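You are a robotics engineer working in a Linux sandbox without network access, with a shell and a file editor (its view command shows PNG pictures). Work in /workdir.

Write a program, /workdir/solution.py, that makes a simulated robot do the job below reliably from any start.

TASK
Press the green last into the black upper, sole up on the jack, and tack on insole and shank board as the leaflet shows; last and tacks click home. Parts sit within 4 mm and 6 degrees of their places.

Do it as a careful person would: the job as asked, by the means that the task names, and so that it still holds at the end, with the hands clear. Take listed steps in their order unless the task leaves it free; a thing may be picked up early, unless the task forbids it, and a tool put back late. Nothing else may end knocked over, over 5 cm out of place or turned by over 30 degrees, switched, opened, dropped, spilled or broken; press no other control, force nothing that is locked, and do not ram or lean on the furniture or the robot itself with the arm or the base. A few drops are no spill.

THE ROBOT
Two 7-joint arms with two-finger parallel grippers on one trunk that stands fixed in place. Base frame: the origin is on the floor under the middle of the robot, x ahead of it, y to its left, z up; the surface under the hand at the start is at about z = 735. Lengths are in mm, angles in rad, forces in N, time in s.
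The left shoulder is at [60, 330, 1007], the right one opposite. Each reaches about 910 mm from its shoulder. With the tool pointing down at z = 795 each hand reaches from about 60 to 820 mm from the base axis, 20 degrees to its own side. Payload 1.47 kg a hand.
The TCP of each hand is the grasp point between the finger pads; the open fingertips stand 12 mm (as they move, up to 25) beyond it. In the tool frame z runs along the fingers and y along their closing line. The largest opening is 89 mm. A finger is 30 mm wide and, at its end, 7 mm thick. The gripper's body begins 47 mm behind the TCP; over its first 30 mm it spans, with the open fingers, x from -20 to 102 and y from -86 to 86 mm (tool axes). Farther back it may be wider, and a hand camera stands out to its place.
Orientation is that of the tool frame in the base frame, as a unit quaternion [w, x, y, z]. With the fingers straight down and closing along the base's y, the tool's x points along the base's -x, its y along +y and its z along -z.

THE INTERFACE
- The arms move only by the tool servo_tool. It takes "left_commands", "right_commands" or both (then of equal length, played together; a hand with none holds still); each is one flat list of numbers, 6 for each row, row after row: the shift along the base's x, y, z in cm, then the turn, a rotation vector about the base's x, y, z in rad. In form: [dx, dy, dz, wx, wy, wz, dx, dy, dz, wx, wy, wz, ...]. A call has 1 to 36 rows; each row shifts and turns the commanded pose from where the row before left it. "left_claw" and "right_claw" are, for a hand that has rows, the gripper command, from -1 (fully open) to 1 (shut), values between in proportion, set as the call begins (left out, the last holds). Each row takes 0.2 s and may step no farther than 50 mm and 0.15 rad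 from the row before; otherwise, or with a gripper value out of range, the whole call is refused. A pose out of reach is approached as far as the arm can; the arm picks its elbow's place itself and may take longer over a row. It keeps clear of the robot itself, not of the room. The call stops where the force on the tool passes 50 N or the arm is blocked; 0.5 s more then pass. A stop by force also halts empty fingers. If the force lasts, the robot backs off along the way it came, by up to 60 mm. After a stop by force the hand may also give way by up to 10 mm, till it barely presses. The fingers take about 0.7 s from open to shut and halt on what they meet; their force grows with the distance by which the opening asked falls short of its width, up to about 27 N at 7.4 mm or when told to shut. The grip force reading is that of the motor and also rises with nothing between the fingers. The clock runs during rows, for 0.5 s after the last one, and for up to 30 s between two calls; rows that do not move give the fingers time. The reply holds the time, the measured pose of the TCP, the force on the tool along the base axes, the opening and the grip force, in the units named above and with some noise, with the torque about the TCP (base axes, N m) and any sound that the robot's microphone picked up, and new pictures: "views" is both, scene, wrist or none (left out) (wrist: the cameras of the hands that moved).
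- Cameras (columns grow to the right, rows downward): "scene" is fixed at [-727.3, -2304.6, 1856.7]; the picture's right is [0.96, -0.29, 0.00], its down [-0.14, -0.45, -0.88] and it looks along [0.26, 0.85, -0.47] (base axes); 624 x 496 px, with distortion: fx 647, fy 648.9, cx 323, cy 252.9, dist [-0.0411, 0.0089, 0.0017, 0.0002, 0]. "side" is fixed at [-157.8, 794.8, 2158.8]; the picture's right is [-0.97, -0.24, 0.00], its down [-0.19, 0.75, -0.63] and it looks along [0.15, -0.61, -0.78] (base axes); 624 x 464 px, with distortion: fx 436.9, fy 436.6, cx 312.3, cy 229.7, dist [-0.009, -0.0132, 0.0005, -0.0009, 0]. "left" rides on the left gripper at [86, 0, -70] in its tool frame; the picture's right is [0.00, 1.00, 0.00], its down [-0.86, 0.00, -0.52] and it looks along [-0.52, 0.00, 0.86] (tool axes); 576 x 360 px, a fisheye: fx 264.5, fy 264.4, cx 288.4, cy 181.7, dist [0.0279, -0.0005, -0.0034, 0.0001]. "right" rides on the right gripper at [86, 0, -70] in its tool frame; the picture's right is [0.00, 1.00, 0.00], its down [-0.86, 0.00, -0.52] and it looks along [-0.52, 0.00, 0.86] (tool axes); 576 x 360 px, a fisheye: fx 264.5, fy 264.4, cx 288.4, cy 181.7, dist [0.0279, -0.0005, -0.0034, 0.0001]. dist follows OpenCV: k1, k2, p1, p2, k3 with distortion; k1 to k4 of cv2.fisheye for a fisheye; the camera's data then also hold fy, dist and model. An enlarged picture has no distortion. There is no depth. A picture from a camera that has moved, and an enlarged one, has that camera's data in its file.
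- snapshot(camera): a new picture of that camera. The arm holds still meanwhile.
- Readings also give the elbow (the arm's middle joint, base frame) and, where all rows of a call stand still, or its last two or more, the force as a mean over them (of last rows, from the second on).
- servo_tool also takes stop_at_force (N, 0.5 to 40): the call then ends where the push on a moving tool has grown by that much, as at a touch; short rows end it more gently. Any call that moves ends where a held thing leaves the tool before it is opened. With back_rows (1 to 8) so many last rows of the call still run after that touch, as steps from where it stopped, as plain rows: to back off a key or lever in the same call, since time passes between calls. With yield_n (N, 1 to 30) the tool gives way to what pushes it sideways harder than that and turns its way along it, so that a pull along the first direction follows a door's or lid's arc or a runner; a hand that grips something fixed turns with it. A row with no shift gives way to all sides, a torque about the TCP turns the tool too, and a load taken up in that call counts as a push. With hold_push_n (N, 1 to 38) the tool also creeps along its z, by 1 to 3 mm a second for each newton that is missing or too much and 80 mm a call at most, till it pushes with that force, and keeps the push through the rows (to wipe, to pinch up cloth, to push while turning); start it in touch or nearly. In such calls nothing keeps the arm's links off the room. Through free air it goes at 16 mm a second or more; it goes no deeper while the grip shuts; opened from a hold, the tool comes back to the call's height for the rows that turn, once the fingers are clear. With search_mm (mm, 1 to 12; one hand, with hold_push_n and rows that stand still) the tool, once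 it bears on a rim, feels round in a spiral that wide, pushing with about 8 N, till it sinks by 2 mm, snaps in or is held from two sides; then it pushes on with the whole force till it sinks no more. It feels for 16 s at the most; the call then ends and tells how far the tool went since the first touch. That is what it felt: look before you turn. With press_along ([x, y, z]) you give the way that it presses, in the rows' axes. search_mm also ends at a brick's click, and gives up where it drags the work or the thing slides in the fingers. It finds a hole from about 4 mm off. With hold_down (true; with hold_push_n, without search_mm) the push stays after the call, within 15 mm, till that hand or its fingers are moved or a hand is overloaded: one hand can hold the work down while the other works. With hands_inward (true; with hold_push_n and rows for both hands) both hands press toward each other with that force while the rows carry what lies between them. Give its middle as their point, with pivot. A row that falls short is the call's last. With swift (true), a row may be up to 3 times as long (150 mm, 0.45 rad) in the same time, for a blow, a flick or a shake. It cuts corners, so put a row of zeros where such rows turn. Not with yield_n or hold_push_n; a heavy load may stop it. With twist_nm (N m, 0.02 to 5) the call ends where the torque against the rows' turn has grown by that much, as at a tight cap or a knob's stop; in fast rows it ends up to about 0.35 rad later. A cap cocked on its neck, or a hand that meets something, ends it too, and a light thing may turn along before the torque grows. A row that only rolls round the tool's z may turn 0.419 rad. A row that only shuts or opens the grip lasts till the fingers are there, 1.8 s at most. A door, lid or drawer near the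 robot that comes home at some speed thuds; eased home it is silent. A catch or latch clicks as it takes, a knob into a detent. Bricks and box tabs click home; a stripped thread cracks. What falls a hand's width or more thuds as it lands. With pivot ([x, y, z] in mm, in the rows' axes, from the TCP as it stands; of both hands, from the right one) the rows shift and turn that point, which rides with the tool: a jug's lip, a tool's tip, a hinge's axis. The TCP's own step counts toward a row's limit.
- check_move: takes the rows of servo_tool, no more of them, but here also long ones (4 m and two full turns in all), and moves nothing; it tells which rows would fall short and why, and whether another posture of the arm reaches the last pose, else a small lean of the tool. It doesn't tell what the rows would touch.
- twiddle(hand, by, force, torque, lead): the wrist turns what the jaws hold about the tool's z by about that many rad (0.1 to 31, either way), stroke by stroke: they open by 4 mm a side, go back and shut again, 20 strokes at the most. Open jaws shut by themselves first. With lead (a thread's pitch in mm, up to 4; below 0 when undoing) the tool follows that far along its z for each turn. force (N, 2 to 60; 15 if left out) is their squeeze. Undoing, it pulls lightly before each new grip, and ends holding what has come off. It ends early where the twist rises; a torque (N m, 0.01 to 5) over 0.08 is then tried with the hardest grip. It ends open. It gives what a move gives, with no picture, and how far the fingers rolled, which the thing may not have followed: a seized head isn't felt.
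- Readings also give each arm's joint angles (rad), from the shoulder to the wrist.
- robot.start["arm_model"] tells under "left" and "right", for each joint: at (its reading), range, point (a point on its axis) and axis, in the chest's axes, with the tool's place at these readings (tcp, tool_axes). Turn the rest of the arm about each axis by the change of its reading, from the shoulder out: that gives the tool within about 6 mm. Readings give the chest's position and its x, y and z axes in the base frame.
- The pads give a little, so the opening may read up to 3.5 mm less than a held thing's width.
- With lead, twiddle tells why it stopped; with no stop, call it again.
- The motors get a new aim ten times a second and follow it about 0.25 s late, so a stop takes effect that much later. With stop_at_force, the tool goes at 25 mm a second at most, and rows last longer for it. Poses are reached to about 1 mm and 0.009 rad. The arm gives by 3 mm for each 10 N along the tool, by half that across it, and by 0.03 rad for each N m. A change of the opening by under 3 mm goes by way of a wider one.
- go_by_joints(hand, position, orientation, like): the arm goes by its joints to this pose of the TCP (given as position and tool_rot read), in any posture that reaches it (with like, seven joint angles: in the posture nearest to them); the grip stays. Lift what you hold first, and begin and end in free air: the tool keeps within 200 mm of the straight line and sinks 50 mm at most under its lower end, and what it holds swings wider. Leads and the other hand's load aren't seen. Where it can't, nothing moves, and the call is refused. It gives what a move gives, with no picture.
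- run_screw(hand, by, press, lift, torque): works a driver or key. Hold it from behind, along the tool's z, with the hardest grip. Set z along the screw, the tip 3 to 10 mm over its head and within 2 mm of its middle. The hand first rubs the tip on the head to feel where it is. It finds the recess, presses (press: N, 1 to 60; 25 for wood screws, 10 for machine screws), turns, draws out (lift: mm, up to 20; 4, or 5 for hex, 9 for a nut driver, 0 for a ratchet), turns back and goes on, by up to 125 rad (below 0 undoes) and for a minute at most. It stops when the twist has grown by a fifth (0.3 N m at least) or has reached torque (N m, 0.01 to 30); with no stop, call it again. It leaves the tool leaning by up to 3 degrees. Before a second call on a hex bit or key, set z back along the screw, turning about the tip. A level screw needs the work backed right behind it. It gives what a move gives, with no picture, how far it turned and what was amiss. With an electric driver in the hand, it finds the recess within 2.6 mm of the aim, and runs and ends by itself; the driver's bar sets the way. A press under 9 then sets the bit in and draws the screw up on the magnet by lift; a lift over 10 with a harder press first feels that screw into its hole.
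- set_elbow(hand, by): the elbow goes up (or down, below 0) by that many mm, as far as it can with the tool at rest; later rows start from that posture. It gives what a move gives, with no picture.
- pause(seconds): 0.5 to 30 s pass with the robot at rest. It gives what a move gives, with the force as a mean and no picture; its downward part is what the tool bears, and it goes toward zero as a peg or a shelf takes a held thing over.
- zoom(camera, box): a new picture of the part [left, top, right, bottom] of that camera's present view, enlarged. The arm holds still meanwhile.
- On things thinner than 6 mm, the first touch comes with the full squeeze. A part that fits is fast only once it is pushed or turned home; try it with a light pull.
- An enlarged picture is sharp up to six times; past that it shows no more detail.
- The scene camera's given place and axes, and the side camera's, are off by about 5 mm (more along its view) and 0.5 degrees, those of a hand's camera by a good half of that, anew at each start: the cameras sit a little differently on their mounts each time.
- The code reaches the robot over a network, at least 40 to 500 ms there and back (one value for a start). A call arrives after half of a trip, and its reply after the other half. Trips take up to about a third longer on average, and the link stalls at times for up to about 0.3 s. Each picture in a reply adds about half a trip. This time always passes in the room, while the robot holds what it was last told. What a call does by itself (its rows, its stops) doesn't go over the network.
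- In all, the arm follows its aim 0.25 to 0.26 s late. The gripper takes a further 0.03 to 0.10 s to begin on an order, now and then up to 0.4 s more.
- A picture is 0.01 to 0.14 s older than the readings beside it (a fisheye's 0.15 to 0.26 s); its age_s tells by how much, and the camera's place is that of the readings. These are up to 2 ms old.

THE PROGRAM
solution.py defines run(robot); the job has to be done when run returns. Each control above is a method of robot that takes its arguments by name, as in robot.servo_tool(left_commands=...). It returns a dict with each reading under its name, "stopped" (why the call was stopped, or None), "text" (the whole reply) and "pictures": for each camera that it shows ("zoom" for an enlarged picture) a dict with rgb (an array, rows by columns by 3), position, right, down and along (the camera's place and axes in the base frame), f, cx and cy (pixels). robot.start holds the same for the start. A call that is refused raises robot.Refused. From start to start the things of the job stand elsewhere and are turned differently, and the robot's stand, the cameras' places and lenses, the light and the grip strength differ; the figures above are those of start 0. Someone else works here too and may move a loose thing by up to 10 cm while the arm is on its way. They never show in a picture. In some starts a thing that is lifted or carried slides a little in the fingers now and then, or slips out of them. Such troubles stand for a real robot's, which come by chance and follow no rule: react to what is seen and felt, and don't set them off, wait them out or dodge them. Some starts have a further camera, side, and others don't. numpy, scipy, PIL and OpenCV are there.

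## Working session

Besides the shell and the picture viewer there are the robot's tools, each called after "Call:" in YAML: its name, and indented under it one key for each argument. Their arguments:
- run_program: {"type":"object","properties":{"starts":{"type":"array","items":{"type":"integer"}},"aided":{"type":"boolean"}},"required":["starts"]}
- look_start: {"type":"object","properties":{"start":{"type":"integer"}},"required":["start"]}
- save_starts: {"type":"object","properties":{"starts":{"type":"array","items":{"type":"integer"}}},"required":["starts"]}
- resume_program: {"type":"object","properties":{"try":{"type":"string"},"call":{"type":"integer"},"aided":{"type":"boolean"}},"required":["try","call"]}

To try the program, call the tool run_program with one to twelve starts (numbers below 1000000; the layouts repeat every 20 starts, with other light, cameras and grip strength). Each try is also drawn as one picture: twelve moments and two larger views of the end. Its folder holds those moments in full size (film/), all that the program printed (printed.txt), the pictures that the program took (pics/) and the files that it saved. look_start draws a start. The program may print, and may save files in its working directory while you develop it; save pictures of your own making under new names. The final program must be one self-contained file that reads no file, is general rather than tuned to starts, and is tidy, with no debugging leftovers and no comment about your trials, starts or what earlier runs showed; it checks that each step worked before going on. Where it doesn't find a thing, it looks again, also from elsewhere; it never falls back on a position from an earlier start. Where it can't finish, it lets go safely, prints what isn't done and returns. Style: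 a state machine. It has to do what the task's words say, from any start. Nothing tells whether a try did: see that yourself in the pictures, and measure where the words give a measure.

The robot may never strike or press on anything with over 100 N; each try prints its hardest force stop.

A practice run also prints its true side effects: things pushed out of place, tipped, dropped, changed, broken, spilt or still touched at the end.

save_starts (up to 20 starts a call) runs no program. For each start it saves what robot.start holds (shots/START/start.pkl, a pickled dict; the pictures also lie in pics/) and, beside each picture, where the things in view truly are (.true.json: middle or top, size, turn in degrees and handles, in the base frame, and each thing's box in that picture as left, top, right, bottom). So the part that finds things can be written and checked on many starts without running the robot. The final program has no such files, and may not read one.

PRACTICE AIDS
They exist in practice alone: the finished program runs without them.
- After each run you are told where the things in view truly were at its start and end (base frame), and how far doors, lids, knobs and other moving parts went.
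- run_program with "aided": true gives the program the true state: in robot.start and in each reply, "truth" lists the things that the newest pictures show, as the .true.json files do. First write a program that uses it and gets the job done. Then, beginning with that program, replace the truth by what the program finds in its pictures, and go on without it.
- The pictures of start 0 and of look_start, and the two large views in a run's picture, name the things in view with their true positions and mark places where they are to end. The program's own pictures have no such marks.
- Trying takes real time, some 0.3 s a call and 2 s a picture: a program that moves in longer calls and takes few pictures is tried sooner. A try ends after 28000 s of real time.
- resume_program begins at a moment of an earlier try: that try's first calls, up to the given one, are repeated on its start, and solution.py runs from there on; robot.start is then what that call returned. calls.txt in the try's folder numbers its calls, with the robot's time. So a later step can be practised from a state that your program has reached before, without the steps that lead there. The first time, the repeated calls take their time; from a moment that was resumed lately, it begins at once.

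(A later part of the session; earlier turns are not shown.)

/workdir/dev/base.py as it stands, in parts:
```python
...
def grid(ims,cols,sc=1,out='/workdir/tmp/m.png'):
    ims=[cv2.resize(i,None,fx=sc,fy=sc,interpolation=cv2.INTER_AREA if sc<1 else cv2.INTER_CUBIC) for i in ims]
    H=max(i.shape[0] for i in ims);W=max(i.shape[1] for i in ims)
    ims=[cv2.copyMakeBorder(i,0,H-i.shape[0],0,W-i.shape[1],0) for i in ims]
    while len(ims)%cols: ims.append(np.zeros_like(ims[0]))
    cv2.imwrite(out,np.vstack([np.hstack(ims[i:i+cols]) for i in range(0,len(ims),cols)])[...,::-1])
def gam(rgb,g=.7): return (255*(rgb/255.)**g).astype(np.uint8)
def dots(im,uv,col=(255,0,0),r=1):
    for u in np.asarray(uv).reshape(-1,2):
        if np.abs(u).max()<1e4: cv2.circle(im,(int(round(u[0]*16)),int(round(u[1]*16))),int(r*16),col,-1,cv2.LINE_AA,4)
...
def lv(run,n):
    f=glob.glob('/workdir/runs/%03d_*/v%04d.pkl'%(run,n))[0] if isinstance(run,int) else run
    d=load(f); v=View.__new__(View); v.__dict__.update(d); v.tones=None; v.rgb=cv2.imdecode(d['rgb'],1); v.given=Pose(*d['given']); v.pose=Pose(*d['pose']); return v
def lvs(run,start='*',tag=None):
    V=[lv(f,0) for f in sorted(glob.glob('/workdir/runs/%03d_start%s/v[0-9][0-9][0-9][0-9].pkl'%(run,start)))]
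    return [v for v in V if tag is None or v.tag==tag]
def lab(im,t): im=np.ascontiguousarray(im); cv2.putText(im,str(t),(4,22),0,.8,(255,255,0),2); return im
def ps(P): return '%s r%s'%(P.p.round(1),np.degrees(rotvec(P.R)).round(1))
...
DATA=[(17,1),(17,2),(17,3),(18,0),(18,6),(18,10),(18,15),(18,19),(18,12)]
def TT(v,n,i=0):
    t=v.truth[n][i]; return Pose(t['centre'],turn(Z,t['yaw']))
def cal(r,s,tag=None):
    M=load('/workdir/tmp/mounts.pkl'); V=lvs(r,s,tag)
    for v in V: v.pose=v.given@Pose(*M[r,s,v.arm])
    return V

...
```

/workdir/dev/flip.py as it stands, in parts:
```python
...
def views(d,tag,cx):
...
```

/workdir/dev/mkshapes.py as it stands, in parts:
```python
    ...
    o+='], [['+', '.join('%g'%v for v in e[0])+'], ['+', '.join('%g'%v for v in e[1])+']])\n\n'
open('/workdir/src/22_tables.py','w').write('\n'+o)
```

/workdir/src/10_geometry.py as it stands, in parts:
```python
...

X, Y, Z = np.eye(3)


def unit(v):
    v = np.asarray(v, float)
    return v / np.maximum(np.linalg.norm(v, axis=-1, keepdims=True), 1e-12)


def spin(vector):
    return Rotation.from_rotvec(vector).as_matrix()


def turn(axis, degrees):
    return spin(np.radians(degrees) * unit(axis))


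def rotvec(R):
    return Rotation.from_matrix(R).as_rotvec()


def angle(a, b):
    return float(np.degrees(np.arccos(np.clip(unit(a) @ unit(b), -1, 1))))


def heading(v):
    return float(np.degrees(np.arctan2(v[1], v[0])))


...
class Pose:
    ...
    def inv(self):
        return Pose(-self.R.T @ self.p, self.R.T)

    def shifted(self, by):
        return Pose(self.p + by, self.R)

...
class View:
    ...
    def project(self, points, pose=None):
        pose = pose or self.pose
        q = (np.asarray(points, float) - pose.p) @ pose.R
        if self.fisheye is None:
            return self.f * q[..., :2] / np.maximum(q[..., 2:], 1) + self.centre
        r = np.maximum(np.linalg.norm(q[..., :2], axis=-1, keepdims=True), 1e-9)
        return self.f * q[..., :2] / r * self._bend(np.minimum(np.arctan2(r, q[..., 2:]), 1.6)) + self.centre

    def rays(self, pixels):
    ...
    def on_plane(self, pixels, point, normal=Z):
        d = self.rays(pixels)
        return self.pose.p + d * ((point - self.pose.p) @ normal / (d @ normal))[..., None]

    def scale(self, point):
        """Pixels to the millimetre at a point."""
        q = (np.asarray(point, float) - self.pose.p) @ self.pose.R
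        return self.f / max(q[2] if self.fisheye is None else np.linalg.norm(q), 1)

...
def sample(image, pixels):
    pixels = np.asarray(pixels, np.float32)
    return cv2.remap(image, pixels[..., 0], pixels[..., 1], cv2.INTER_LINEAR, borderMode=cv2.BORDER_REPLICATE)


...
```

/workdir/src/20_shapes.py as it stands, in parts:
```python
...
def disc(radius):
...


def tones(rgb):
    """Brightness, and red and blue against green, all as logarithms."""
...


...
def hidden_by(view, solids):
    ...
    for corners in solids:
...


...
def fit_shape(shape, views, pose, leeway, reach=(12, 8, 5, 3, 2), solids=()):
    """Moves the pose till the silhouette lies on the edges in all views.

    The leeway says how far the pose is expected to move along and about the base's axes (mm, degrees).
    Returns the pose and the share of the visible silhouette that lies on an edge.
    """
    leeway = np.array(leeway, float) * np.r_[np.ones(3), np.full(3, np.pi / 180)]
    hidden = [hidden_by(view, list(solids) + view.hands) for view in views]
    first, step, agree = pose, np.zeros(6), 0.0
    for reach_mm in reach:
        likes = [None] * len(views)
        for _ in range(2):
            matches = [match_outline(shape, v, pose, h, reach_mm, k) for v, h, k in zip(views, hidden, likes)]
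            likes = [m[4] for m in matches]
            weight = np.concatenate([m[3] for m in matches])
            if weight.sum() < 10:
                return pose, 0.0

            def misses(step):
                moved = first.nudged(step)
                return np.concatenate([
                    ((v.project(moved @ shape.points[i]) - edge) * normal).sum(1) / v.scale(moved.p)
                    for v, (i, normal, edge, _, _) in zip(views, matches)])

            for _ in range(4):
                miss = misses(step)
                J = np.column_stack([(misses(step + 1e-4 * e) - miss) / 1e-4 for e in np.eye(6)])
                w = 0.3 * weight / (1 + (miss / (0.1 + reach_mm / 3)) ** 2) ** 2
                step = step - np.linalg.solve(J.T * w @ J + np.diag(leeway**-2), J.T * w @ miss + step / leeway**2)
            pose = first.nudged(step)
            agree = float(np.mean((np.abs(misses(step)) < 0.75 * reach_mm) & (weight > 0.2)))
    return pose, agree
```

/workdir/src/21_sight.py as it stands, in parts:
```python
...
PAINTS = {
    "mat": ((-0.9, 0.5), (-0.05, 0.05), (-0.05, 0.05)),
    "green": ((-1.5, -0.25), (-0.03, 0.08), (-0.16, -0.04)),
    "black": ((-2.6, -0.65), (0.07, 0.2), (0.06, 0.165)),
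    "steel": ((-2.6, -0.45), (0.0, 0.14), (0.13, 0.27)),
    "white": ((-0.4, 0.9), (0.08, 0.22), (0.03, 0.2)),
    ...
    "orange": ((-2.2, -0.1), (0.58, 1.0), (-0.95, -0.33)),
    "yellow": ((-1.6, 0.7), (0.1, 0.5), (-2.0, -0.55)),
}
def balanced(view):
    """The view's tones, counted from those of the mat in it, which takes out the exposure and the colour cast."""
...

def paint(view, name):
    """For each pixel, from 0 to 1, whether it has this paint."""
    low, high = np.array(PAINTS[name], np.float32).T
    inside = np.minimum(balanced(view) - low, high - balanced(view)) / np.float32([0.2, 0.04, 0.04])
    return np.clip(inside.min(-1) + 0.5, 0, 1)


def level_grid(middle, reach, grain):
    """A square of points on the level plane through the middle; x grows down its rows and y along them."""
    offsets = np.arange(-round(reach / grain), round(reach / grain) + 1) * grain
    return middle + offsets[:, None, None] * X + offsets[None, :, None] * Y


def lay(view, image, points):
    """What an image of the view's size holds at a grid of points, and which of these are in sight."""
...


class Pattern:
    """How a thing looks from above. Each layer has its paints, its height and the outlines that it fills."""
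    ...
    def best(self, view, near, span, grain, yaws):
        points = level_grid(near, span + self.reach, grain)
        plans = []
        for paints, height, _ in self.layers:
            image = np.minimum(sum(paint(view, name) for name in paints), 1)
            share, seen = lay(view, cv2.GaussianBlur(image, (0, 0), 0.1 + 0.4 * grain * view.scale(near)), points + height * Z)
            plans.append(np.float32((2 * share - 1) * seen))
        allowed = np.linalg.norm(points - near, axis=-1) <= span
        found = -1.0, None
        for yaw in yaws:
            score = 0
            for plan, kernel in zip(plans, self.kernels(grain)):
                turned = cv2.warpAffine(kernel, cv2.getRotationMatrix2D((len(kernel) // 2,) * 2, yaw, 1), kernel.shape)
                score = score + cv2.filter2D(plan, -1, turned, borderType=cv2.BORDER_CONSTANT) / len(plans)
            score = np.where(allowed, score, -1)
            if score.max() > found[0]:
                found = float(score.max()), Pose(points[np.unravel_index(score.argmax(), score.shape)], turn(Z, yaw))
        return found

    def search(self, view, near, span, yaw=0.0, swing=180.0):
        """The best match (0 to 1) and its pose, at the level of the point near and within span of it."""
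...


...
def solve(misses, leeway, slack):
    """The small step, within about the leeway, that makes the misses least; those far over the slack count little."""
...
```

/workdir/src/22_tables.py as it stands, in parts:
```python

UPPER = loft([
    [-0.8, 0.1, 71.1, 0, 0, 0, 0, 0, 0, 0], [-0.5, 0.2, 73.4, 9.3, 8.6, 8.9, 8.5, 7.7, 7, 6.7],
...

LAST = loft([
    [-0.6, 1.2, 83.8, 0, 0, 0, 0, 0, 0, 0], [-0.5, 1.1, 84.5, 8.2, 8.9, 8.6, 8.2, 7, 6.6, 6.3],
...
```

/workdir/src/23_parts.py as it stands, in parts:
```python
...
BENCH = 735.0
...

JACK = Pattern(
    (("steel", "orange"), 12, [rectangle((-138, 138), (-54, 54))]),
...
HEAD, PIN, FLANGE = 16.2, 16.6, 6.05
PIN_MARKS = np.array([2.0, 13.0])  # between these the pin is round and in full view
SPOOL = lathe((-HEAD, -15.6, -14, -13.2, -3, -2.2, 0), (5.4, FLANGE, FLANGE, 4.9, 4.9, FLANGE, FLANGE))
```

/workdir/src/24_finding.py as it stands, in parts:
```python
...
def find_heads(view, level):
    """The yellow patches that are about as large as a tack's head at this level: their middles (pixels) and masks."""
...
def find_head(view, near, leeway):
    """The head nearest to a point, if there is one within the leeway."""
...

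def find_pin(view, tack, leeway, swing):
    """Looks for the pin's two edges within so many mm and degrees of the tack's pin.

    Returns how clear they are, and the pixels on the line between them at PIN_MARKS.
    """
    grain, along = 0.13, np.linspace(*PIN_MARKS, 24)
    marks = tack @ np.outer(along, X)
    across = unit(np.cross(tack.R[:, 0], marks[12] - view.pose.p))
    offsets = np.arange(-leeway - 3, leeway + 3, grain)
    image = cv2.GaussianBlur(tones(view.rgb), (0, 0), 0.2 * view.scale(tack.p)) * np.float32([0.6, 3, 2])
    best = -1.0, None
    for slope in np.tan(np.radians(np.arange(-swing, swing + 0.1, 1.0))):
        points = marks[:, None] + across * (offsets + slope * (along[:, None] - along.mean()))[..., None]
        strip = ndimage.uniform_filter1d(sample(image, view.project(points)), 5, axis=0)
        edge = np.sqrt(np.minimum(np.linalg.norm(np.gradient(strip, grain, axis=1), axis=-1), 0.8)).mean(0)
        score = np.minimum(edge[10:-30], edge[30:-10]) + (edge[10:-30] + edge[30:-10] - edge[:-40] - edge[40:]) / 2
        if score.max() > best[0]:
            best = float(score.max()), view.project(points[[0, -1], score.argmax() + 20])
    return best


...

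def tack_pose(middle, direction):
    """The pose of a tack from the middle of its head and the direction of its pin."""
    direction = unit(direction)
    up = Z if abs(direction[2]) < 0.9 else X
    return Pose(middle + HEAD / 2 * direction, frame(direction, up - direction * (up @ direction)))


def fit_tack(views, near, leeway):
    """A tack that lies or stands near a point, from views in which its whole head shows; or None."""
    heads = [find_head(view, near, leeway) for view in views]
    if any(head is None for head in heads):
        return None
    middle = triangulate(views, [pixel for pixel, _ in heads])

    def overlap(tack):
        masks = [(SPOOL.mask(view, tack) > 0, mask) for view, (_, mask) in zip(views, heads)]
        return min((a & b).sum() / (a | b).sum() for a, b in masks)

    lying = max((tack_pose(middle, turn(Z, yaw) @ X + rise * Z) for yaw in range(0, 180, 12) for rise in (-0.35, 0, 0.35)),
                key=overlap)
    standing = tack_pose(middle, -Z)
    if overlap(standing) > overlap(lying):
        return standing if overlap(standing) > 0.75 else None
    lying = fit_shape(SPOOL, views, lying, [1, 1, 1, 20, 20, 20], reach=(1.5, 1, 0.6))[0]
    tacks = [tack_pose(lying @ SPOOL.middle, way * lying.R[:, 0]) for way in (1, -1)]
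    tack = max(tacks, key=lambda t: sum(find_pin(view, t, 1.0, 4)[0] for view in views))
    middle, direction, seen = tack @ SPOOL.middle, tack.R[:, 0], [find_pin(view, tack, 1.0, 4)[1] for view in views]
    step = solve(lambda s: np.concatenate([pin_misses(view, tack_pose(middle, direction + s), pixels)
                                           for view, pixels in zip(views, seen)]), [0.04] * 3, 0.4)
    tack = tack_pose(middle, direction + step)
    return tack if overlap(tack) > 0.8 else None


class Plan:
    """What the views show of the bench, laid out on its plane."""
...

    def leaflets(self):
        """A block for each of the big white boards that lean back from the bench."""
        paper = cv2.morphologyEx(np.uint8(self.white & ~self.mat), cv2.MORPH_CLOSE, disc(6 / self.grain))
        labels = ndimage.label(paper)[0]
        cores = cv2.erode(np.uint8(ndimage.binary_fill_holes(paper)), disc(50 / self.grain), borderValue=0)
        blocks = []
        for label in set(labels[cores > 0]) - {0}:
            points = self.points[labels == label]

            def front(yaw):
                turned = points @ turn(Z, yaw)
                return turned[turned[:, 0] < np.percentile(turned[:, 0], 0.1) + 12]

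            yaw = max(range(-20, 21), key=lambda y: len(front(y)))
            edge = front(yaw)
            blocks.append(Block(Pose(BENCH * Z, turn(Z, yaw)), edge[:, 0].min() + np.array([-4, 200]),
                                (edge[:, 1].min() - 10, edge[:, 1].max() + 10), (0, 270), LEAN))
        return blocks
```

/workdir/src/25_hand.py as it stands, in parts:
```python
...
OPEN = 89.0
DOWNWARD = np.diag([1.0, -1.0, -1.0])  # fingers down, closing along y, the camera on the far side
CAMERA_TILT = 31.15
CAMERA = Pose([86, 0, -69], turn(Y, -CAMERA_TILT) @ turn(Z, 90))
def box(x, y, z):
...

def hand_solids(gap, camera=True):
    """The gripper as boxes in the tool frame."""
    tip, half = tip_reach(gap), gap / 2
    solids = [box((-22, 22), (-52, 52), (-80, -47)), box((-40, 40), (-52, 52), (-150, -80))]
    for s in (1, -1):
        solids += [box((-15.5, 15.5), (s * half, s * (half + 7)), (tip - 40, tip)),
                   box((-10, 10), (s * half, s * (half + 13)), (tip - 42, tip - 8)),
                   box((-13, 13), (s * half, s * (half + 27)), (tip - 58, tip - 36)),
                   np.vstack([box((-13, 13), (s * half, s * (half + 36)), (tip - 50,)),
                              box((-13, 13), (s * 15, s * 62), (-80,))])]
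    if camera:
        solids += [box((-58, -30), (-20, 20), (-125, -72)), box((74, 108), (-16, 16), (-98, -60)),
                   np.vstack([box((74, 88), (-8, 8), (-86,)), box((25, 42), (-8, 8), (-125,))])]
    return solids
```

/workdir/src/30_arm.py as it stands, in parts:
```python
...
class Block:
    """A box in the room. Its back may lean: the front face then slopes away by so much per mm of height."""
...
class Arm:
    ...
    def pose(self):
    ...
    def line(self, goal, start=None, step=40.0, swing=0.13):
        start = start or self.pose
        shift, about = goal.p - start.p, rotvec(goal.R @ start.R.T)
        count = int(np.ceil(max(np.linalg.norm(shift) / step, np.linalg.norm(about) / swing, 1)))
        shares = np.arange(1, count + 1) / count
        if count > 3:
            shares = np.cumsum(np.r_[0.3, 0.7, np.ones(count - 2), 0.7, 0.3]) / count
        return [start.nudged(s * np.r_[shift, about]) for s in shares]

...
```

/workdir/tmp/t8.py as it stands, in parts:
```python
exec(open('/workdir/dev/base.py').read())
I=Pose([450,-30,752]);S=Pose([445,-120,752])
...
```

View /workdir/tmp/m.png

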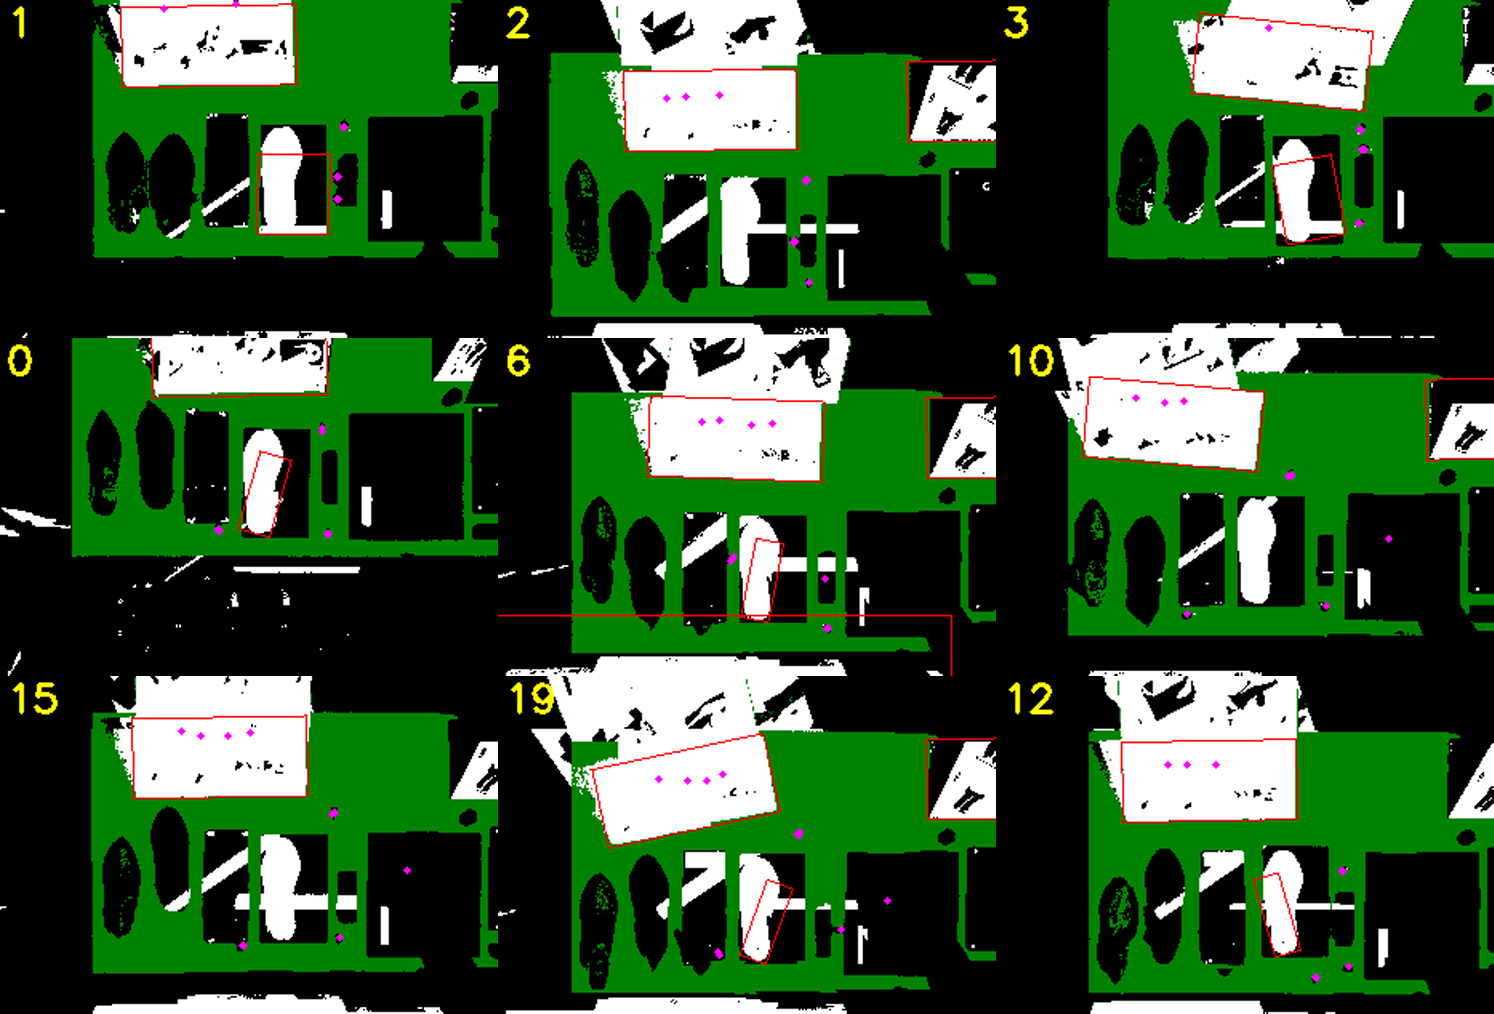

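```bash
cd /workdir && python - <<'E'
s=open('src/24_finding.py').read()
s=s.replace('''    def leaflets(self):
        """A block for each of the big white boards that lean back from the bench."""
        paper = cv2.morphologyEx(np.uint8(self.white & ~self.mat), cv2.MORPH_CLOSE, disc(6 / self.grain))
''','''    def leaflets(self, beyond):
        """A block for each of the big white boards that lean on the bench beyond this x."""
        paper = np.uint8(self.white & ~self.mat & (self.points[..., 0] > beyond))
        paper = cv2.morphologyEx(paper, cv2.MORPH_CLOSE, disc(6 / self.grain))
''').replace("disc(50 / self.grain), borderValue=0","disc(40 / self.grain), borderValue=0")
s+='''

def shoe_score(shoe, views, pose):
    """From -1 to 1, how well the shoe's paint fills its silhouette and stops at it."""
    scores = []
    for view in views:
        mask, seen = shoe.solid.mask(view, pose), hidden_by(view, view.hands) == 0
        inside, around = (mask > 0) & seen, (cv2.dilate(mask, disc(10 * view.scale(pose.p))) > mask) & seen
        share = paint(view, shoe.colour)
        scores.append(share[inside].mean() - share[around].mean() if inside.any() and around.any() else 0)
    return float(np.mean(scores))


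def fit_lying_shoe(shoe, views, rough):
    """The shoe on the bench near a rough pose, whichever side it lies on, and the share of its outline that agrees."""
    guesses = [shoe.resting(rough.p, heading(rough.R[:, 0]) + yaw, roll) for yaw in (0, 180) for roll in (180, 100, -100, 0)]
    guesses.sort(key=lambda pose: -shoe_score(shoe, views, pose))
    best = None, 0.0
    for guess in guesses[:4]:
        best = max(best, fit_shape(shoe.solid, views, guess, [15, 15, 3, 8, 4, 8]), key=lambda fit: fit[1])
        if best[1] > 0.8:
            break
    return best
'''
open('src/24_finding.py','w').write(s)

s=open('src/22_tables.py').read()
s=s.replace('UPPER = loft','UPPER_SHAPE = loft').replace('LAST = loft','LAST_SHAPE = loft'); open('src/22_tables.py','w').write(s)
s=open('src/23_parts.py').read()
s=s.replace('''JACK = Pattern(''','''
class Shoe:
    """The upper or the last. Its frame is that of its shape."""

    def __init__(self, name, colour, solid, give, take):
        self.name, self.colour, self.solid = name, colour, solid
        self.give, self.take = give, take
        self.points = solid.corners[::3].reshape(-1, 3)
        self.pattern = Pattern(((colour,), 22, [np.r_[solid.corners[:, 1, :2], solid.corners[::-1, -2, :2]] * [1, -1]]))

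    def resting(self, place, yaw, roll):
        """Its pose on the bench; the roll is 0 with the sole up and 180 with the sole down."""
        R = turn(Z, yaw) @ turn(X, roll) @ DOWNWARD
        middle = R @ self.solid.middle
        return Pose([place[0] - middle[0], place[1] - middle[1], BENCH - (self.points @ R[2]).min()], R)

    def blocks(self, pose):
        top = self.points[:, 2].max()
        return [Block(pose, (-131, 15), (-38, 38), (0, top)), Block(pose, (15, 133), (-49, 49), (0, 56))]


# Where the TCP is in the part: for the hand that picks it up by the ankle, and for the one that takes it by the sole.
UPPER = Shoe("upper", "black", UPPER_SHAPE, give=(-35, -2, 62), take=(-15, -3, 5))
LAST = Shoe("last", "green", LAST_SHAPE, give=(-39, 0, 55), take=(-21, -1, 1.5))

JACK = Pattern(''')
s=s.replace("[np.r_[solid.corners[:, 1, :2], solid.corners[::-1, -2, :2]] * [1, -1]]","[np.r_[solid.corners[:, 1, :2], solid.corners[::-1, -2, :2]]]")
open('src/23_parts.py','w').write(s)
s=open('src/25_hand.py').read()
s=s.replace("DOWNWARD = np.diag([1.0, -1.0, -1.0])  # fingers down, closing along y, the camera on the far side\n","")
s+='''
def in_the_way(gap):
    """What the hand's own camera sees of it: the fingers and the front of the body."""
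    return hand_solids(gap)[2:10] + [box((-20, 48), (-75, 75), (-47,))]

'''
s=s.replace('''    if camera:
        solids += [box((-58, -30), (-20, 20), (-125, -72)), box((74, 108), (-16, 16), (-98, -60)),
                   np.vstack([box((74, 88), (-8, 8), (-86,)), box((25, 42), (-8, 8), (-125,))])]
    return solids
''','''    return solids + [box((-58, -30), (-20, 20), (-125, -72)), box((74, 108), (-16, 16), (-98, -60)),
                     np.vstack([box((74, 88), (-8, 8), (-86,)), box((25, 42), (-8, 8), (-125,))])]
''').replace("def hand_solids(gap, camera=True):","def hand_solids(gap):")
open('src/25_hand.py','w').write(s)
s=open('src/10_geometry.py').read()
s=s.replace("X, Y, Z = np.eye(3)\n","X, Y, Z = np.eye(3)\nDOWNWARD = np.diag([1.0, -1.0, -1.0])  # for a hand: fingers down, closing along y, the camera on the far side\n")
open('src/10_geometry.py','w').write(s)
s=open('dev/base.py').read()
s=s.replace("v.pose=Pose(*d['pose']); return v","v.pose=Pose(*d['pose']); v.hands=[Pose(*v.tools[v.arm][:2])@k for k in in_the_way(v.tools[v.arm][2])] if len(v.hands)==16 else v.hands; return v")
open('dev/base.py','w').write(s)
E
cat > tmp/a.py <<'E'
exec(open('/workdir/dev/base.py').read())
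import time
for r,s in DATA:
    V=lvs(r,s,'survey'); t0=time.time(); I=TT(V[-1],'punched insole').p
    P=Plan(V,np.array([560,0,735.]),620,4.); B=P.leaflets(I[0]+130)
    print(s,[(( b.inv.inv@((b.low+b.high)/2))[:2].round().tolist(),round(b.high[1]-b.low[1])) for b in B])
    for v in V:
        for u,m in find_heads(v,741):
            p=v.on_plane(u,745*Z)
            if p[1]<-330 and p[0]<I[0]+150: print('  false',p,m.sum()/v.scale(p)**2,np.median(balanced(v)[m],0))
    for shoe,n in((UPPER,'moulded upper'),(LAST,'tack-holed last')):
        t0=time.time(); R=[shoe.pattern.search(v,v.on_plane(v.centre,735*Z),300) for v in V[:2]+V[3:5]]
        sc,rough=max(R,key=lambda k:k[0]); T=TT(V[1],n); t1=time.time()
        W=cal(r,s,n); T2=TT(W[-1],n); P,a=fit_lying_shoe(shoe,W,rough)
        print('  ',shoe.name,np.round([k[0] for k in R],2),(rough.p-T.p)[:2],round(heading(rough.R[:,0])),'| agree %.2f'%a,(P@shoe.solid.middle-T2.p).round(1),(np.degrees(rotvec(P.R@T2.R.T))).round(1),'%.1f %.1f'%(t1-t0,time.time()-t1))
E
python tmp/a.py
```

```text
1 [([867.0, 100.0], 440)]
   upper [0.64 0.54 0.38 0.61] [  0.85 -21.14] 9 | agree 0.24 [  1.2 -16.5  -1.1] [ 9.7 -0.9  8.8] 3.3 7.9
   last [0.47 0.63 0.2  0.28] [-0.18 -5.52] 2 | agree 0.84 [0.2 0.3 1.3] [-0.4 -0.1  0.7] 2.8 3.3
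2 [([706.0, 89.0], 436), ([728.0, -514.0], 228)]
   upper [0.49 0.48 0.26 0.32] [97.92 -5.62] 178 | agree 0.24 [100.3  -3.8  -2.1] [  5.8  -6.  176. ] 2.6 7.0
   last [0.64 0.44 0.19 0.19] [-0.08 -4.62] 3 | agree 0.84 [-1.6 -0.7  1.7] [ 0.7 -0.1  0.4] 2.2 2.9
3 [([826.0, -93.0], 439)]
   upper [0.63 0.49 0.36 0.56] [  1.93 -17.04] 12 | agree 0.24 [ -1.6 -17.7  -0.4] [14.  -1.9  7.6] 2.6 6.6
   last [0.47 0.62 0.2  0.51] [-6.3  -0.58] 0 | agree 0.81 [-2.  -0.4  1.3] [-0.2 -0.4 -0.1] 2.4 2.9
0 [([938.0, 24.0], 440)]
   upper [0.45 0.43 0.44 0.49] [-16.4  -21.58] 6 | agree 0.25 [-13.3 -19.5  25.8] [68.2  4.3  2.5] 2.7 6.6
   last [0.63 0.53 0.2  0.2 ] [-2.56 -0.72] 1 | agree 0.79 [-1.8 -0.2  1.4] [-0.5 -0.3 -0. ] 2.3 6.2
6 [([730.0, 27.0], 440), ([733.0, -538.0], 180)]
   upper [0.57 0.56 0.3  0.45] [ 0.96 -7.9 ] 5 | agree 0.91 [-1.   1.2 -0.4] [-0.1 -0.5  0.2] 2.3 2.9
   last [0.53 0.44 0.19 0.2 ] [-4.04 -2.9 ] -2 | agree 0.86 [-0.6  0.6  0.9] [ 0.2 -0.6 -0.1] 1.8 2.7
10 [([766.0, 178.0], 442), ([779.0, -540.0], 176)]
  false [ 481.36 -359.3   745.  ] 65.95322838840904 [-1.01  0.49 -0.57]
   upper [0.56 0.54 0.22 0.44] [ 1.15 -4.16] 2 | agree 0.88 [-0.3  1.3 -0.8] [-0.7  0.1 -0. ] 2.2 3.1
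   last [0.59 0.45 0.19 0.2 ] [-4.85  1.84] -1 | agree 0.83 [-1.2  1.   1.5] [-0.   0.2 -0. ] 2.1 2.8
15 [([778.0, 72.0], 440)]
  false [ 497.58 -394.2   745.  ] 30.523547739733335 [-1.36  0.5  -0.59]
   upper [0.62 0.49 0.23 0.56] [ -0.32 -12.82] 14 | agree 0.25 [ -6.8 -16.9  14.6] [ -15.2  106.5 -132.6] 2.3 6.1
   last [0.51 0.61 0.19 0.21] [-1.42 -3.82] -1 | agree 0.84 [-0.8 -0.6  1.6] [-0.3 -0.2 -0. ] 1.7 2.7
19 [([695.0, 152.0], 441), ([725.0, -538.0], 180)]
  false [ 422.64 -348.49  745.  ] 42.43809405609288 [-1.29  0.49 -0.56]
   upper [0.57 0.57 0.26 0.45] [0.7  0.74] 0 | agree 0.65 [ 56.4 -16.3  -0.8] [-0.2 -0.6  0.8] 2.5 6.0
   last [0.6  0.34 0.19 0.19] [-0.8 -2.4] -2 | agree 0.80 [-1.3  1.   1.4] [-0.2 -0.4 -0.1] 2.1 2.7
12 [([720.0, 88.0], 440)]
   upper [0.57 0.52 0.22 0.53] [  7.44 -12.24] 10 | agree 0.26 [  0.7 -17.3  -2.2] [11.7 -1.4 10.1] 2.2 6.3
   last [0.6  0.34 0.19 0.19] [ 0.44 -6.24] 1 | agree 0.77 [-1.6  1.   0.7] [ 0.  -0.4  0.3] 1.8 5.1
```

```bash
cd /workdir && cat > tmp/a.py <<'E'
exec(open('/workdir/dev/base.py').read())
ims=[]
for r,s in((17,1),(17,2),(18,0),(18,12)):
    V=lvs(r,s,'survey')
    for v in V[:2]+cal(r,s,'moulded upper')[:1]:
        im=gam(v.rgb,.7)//2; im[...,0]+=np.uint8(127*paint(v,'black')); im[...,1]+=np.uint8(127*paint(v,'green')); im[...,2]+=np.uint8(127*paint(v,'steel')); ims.append(im)
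grid(ims,6,.45)
E
python tmp/a.py
```

```text
(no output)
```

View /workdir/tmp/m.png

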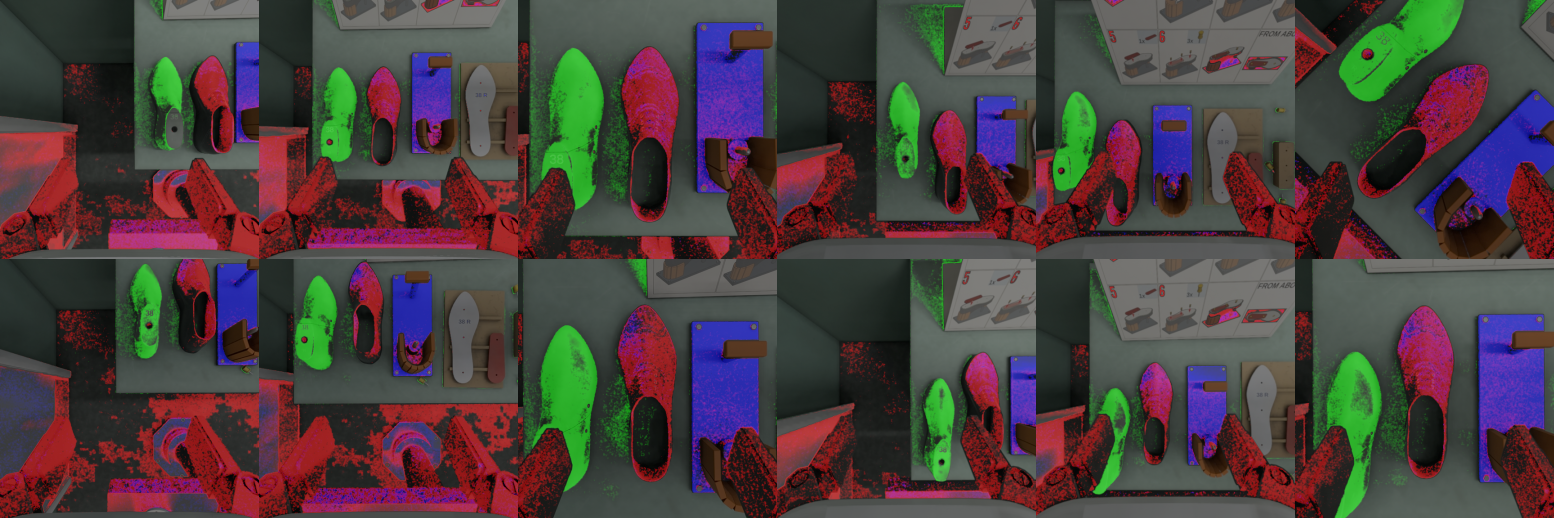

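```bash
cd /workdir && python - <<'E'
s=open('src/21_sight.py').read()
s=s.replace('''    "steel":''','''    "dark": ((-4.0, -1.45), (-0.1, 0.25), (-0.12, 0.2)),
    "steel":''')
s=s.replace('"yellow": ((-1.6, 0.7), (0.1, 0.5), (-2.0, -0.55))','"yellow": ((-1.6, 0.7), (0.1, 0.46), (-2.0, -0.55))')
old=s[s.index('def paint(view, name):'):s.index('def level_grid')]
new='''def paint(view, *names):
    """For each pixel, from 0 to 1, whether it has one of these paints."""
    share = 0
    for name in names:
        low, high = np.array(PAINTS[name], np.float32).T
        inside = np.minimum(balanced(view) - low, high - balanced(view)) / np.float32([0.2, 0.04, 0.04])
        share = share + np.clip(inside.min(-1) + 0.5, 0, 1)
    return np.minimum(share, 1)


'''
s=s.replace(old,new)
s=s.replace('''            image = np.minimum(sum(paint(view, name) for name in paints), 1)
            share, seen = lay(view, cv2.GaussianBlur(image, (0, 0), 0.1 + 0.4 * grain * view.scale(near)), points + height * Z)
''','''            image = cv2.GaussianBlur(paint(view, *paints), (0, 0), 0.1 + 0.4 * grain * view.scale(near))
            share, seen = lay(view, image, points + height * Z)
''')
open('src/21_sight.py','w').write(s)
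s=open('src/23_parts.py').read()
s=s.replace('''    def __init__(self, name, colour, solid, give, take):
        self.name, self.colour, self.solid = name, colour, solid''','''    def __init__(self, name, paints, solid, give, take):
        self.name, self.paints, self.solid = name, paints, solid''').replace("Pattern(((colour,), 22,","Pattern((paints, 30,")
s=s.replace('Shoe("upper", "black",','Shoe("upper", ("black", "dark"),').replace('Shoe("last", "green",','Shoe("last", ("green",),')
open('src/23_parts.py','w').write(s)
s=open('src/24_finding.py').read()
old=s[s.index('def shoe_score'):]
new='''def match_shoe(shoe, view, poses, leeway):
    """Shifts each pose across the view to where the shoe's paint best fills its silhouette. Gives scores and poses."""
    def small(image):
        return cv2.resize(np.float32(image), None, fx=0.25, fy=0.25, interpolation=cv2.INTER_AREA)

    share = small((2 * paint(view, *shoe.paints) - 1) * (1 - hidden_by(view, view.hands)))
    matches = []
    for pose in poses:
        middle = pose @ shoe.solid.middle
        scale = view.scale(middle) / 4
        mask, pad = small(shoe.solid.mask(view, pose)), int(leeway * scale)
        ring = cv2.dilate(mask, disc(10 * scale)) - mask
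        kernel = mask / (2 * mask.sum() + 1) - ring / (2 * ring.sum() + 1)
        _, score, _, at = cv2.minMaxLoc(cv2.matchTemplate(np.pad(share, pad), kernel, cv2.TM_CCORR))
        found = view.on_plane(view.project(middle) + 4 * (np.array(at) - pad), middle, view.pose.R[:, 2])
        matches.append((score, pose.shifted(found - middle)))
    return matches


def fit_lying_shoe(shoe, views, rough):
    """The shoe on the bench near a rough pose, whichever side it lies on, and the share of its outline that agrees."""
    guesses = []
    for end, roll in itertools.product((0, 180), (180, 100, -100, 0)):
        poses = [shoe.resting(rough.p, heading(rough.R[:, 0]) + end + yaw, roll) for yaw in range(-18, 19, 6)]
        pose = max(match_shoe(shoe, views[0], poses, 60), key=first)[1]
        pose = shoe.resting(pose @ shoe.solid.middle, heading(pose.R[:, 0]), roll)
        guesses.append((sum(match_shoe(shoe, view, [pose], 6)[0][0] for view in views), pose))
    best = 0.0, None
    for _, guess in sorted(guesses, key=first, reverse=True)[:3]:
        best = max(best, fit_shape(shoe.solid, views, guess, [15, 15, 3, 8, 4, 8]), key=first)
        if best[0] > 0.7:
            break
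    return best
'''
s=s.replace(old,new).replace("reach=(1.5, 1, 0.6))[0]","reach=(1.5, 1, 0.6))[1]").replace('"""The shoe on the bench near a rough pose, whichever side it lies on, and the share of its outline that agrees."""','"""The shoe on the bench near a rough pose, whichever side it lies on. The first view is the one from above."""')
open('src/24_finding.py','w').write(s)
s=open('src/20_shapes.py').read()
s=s.replace("Returns the pose and the share of the visible silhouette that lies on an edge.","Returns the share of the visible silhouette that lies on an edge, and the pose.").replace("return pose, 0.0","return 0.0, pose").replace("return pose, agree","return agree, pose")
s=s.replace("first, step, agree = pose,","start, step, agree = pose,").replace("first.nudged","start.nudged")
open('src/20_shapes.py','w').write(s)
s=open('src/10_geometry.py').read()
s=s.replace("def unit(v):","def first(pair):\n    return pair[0]\n\n\ndef unit(v):"); open('src/10_geometry.py','w').write(s)
E
cat > tmp/a.py <<'E'
exec(open('/workdir/dev/base.py').read())
import time
for r,s in DATA:
    V=lvs(r,s,'survey'); t0=time.time(); I=TT(V[-1],'punched insole').p
    for shoe,n in((UPPER,'moulded upper'),(LAST,'tack-holed last')):
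        t0=time.time(); R=[shoe.pattern.search(v,v.on_plane(v.centre,735*Z),300) for v in V[:2]+V[3:5]]
        sc,rough=max(R,key=lambda k:k[0]); T=TT(V[1],n); t1=time.time()
        W=cal(r,s,n); T2=TT(W[-1],n); a,P=fit_lying_shoe(shoe,W,rough)
        print(s,shoe.name,np.round([k[0] for k in R],2),(rough.p-T.p)[:2].round(),round(heading(rough.R[:,0])),'| agree %.2f'%a,(P@shoe.solid.middle-T2.p).round(1),(np.degrees(rotvec(P.R@T2.R.T))).round(1),'%.1f %.1f'%(t1-t0,time.time()-t1))
E
python tmp/a.py
```

```text
1 upper [0.53 0.76 0.34 0.6 ] [-2. -1.] -1 | agree 0.88 [-0.1  0.6 -0.8] [ 0.2 -0.4  0.2] 3.0 4.5
1 last [0.47 0.66 0.19 0.28] [-3. -8.] 1 | agree 0.85 [0.2 0.4 1.3] [-0.4 -0.1  0.7] 2.2 3.1
2 upper [0.61 0.57 0.35 0.43] [4. 5.] -3 | agree 0.86 [-2.3  0.4 -0.4] [-0.3 -0.4 -0.4] 2.8 4.2
2 last [0.69 0.45 0.19 0.19] [-4. -5.] 3 | agree 0.84 [-1.5 -0.8  1.6] [ 0.8 -0.1  0.4] 1.7 3.2
3 upper [0.54 0.72 0.33 0.64] [-5.  5.] -2 | agree 0.88 [-1.5  0.8 -0.7] [-0.2 -0.4 -0.9] 2.6 4.4
3 last [0.46 0.62 0.19 0.55] [-10.  -1.] -2 | agree 0.82 [-2.  -0.4  1.3] [-0.2 -0.4 -0.1] 2.1 2.8
0 upper [0.52 0.58 0.45 0.56] [3. 1.] 0 | agree 0.85 [-1.7  0.2 -0.8] [ 0.  -0.4 -0.2] 2.8 4.3
0 last [0.65 0.57 0.19 0.19] [-8.  0.] 1 | agree 0.80 [-1.8 -0.2  1.4] [-0.5 -0.2 -0. ] 1.7 2.9
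6 upper [0.58 0.67 0.31 0.45] [ 1. -4.] -1 | agree 0.91 [-1.   1.3 -0.4] [-0.2 -0.5  0.2] 2.5 3.9
6 last [0.57 0.47 0.19 0.2 ] [-7. -3.] -1 | agree 0.86 [-0.6  0.5  0.8] [ 0.3 -0.6 -0.1] 1.9 3.2
10 upper [0.58 0.67 0.21 0.48] [-2.  4.] -6 | agree 0.88 [-0.3  1.4 -0.8] [-0.7  0.1 -0. ] 2.3 3.9
10 last [0.63 0.49 0.19 0.19] [-9.  2.] -1 | agree 0.82 [-1.2  1.   1.5] [-0.   0.2 -0. ] 1.7 2.9
15 upper [0.59 0.73 0.23 0.58] [-2.  2.] 3 | agree 0.91 [-0.6 -0.5 -0.2] [ 0.1 -0.1 -0.1] 2.3 4.4
15 last [0.53 0.61 0.19 0.24] [-3. -6.] -1 | agree 0.85 [-0.8 -0.6  1.6] [-0.2 -0.2 -0. ] 1.7 3.2
19 upper [0.53 0.65 0.26 0.54] [-1. -1.] 0 | agree 0.65 [ 56.4 -16.2  -0.7] [-0.3 -0.6  0.8] 2.8 6.3
19 last [0.61 0.34 0.19 0.19] [-1. -1.] -2 | agree 0.80 [-1.3  1.   1.4] [-0.2 -0.3 -0.1] 1.5 3.1
12 upper [0.56 0.71 0.22 0.55] [-4.  2.] -2 | agree 0.82 [-1.3  2.4 -0.8] [-1.5 -0.5  0.3] 2.0 3.9
12 last [0.6  0.33 0.19 0.19] [-1. -4.] 1 | agree 0.77 [-1.5  0.9  0.7] [ 0.1 -0.4  0.2] 1.5 2.6
```

```bash
cd /workdir
python - <<'E'
s=open('/workdir/src/24_finding.py').read()
old=s[s.index("def find_pin"):s.index("def tack_pose")]
new='''def pin_marks(view, tack):
    """Points along that part of the pin which the head does not hide from the view."""
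    slant = np.radians(np.clip(angle(tack.R[:, 0], tack.p - view.pose.p), 25, 90))
    return np.outer(np.linspace(min(1.5 + FLANGE / np.tan(slant), PIN - 6), PIN - 2.5, 24), X)


def find_pin(view, tack, leeway, swing):
    """Looks for the pin's two edges within so many mm and degrees of the tack's pin.

    Returns how clear they are (0 to 1.5), and two pixels on the line between them.
    """
    grain, marks = 0.13, pin_marks(view, tack)
    along, across = marks[:, :1] - marks[:, 0].mean(), unit(np.cross(tack.R[:, 0], tack.p - view.pose.p))
    offsets = np.arange(-leeway - 2.7, leeway + 2.7, grain)
    image = cv2.GaussianBlur(tones(view.rgb), (0, 0), 0.2 * view.scale(tack.p)) * np.float32([0.6, 3, 2])
    best = -1.0, None
    for slope in np.tan(np.radians(np.arange(-swing, swing + 0.1, 1.0))):
        points = (tack @ marks)[:, None] + across * (offsets + slope * along)[..., None]
        strip = ndimage.uniform_filter1d(sample(image, view.project(points)), 5, axis=0)
        edge = np.sqrt(np.minimum(np.linalg.norm(np.gradient(strip, grain, axis=1), axis=-1), 0.8)).mean(0)
        score = np.minimum(edge[10:-30], edge[30:-10]) + (edge[10:-30] + edge[30:-10] - edge[:-40] - edge[40:]) / 2
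        if score.max() > best[0]:
            best = float(score.max()), view.project(points[[0, -1], score.argmax() + 20])
    return best


def pin_misses(views, tack, lines):
    """How far (mm) the tack's pin is from the planes in which the views saw it."""
    return np.concatenate([(tack @ pin_marks(view, tack)[[0, -1]] - view.pose.p) @ unit(np.cross(*view.rays(pixels)))
                           for view, pixels in zip(views, lines)])


'''
s=s.replace(old,new)
old=s[s.index("    step = solve(lambda s: np.concatenate([pin_misses"):s.index("    tack = tack_pose(middle, direction + step)")]
s=s.replace(old,"    step = solve(lambda s: pin_misses(views, tack_pose(middle, direction + s), seen), [0.04] * 3, 0.4)\n")
open('/workdir/src/24_finding.py','w').write(s)
s=open('/workdir/src/23_parts.py').read()
s=s.replace("PIN_MARKS = np.array([2.0, 13.0])  # between these the pin is round and in full view\n",""); open('/workdir/src/23_parts.py','w').write(s)
E
cat > tmp/a.py <<'E'
exec(open('/workdir/dev/base.py').read())
k=[2.12,1.43,3.44,-0.21,0.23,-0.2,-2.11,-0.25,8.04,-0.24,0.17,-0.33]
M={'right':Pose(k[:3],spin(np.radians(k[3:6]))),'left':Pose(k[6:9],spin(np.radians(k[9:])))}
held=Pose([-16.5,0,20.2],np.diag([-1.,1,-1])); ims=[]
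for n in(54,56,59,62,65,67):
    v=lv(14,n); v.pose=v.given@M[v.arm]; L=Pose(*v.tools['left'][:2]); T=L@held
    sc,px=find_pin(v,T,4,12); im=gam(v.rgb,.8); dots(im,px,r=2); dots(im,v.project(T@SPOOL.corners[[0,-1]]),(0,255,255),1.5)
    h=find_head(v,T@SPOOL.middle,12)
    if h is not None: im[...,2][h[1]]=160
    H=hidden_by(v,[L@s for s in in_the_way(v.tools['left'][2])]); im[...,0][H>0]//=2
    print(n,sc,pin_misses([v],T,[px])); ims.append(lab(im,n))
for r,s in((18,19),):
    V=cal(r,s,'jack'); sc,J=JACK.search(V[0],np.array([400,100,735.]),40,0,10); print(sc,ps(J))
    for v in cal(r,s,'tack')[:2]:
        im=gam(v.rgb,.6)
        o=np.array(JACK.layers[1][2][1][:8],float)
        for z,c in((12,(255,0,0)),(77,(0,255,0))): dots(im,v.project(J@np.c_[o,np.full(8,z)]),c,3)
        ims.append(im)
grid(ims,4,.68)
E
python tmp/a.py
```

```text
54 1.1354583501815796 [-0.9 -0.8]
56 1.492023229598999 [-1.16 -1.06]
59 1.547234296798706 [-1.06 -1.16]
62 1.2997132539749146 [-0.51  0.11]
65 1.3495030403137207 [-0.42 -0.75]
67 1.1630359888076782 [-0.26 -0.92]
0.736910343170166 [405. 104. 735.] r[ 0.  0. -1.]
```

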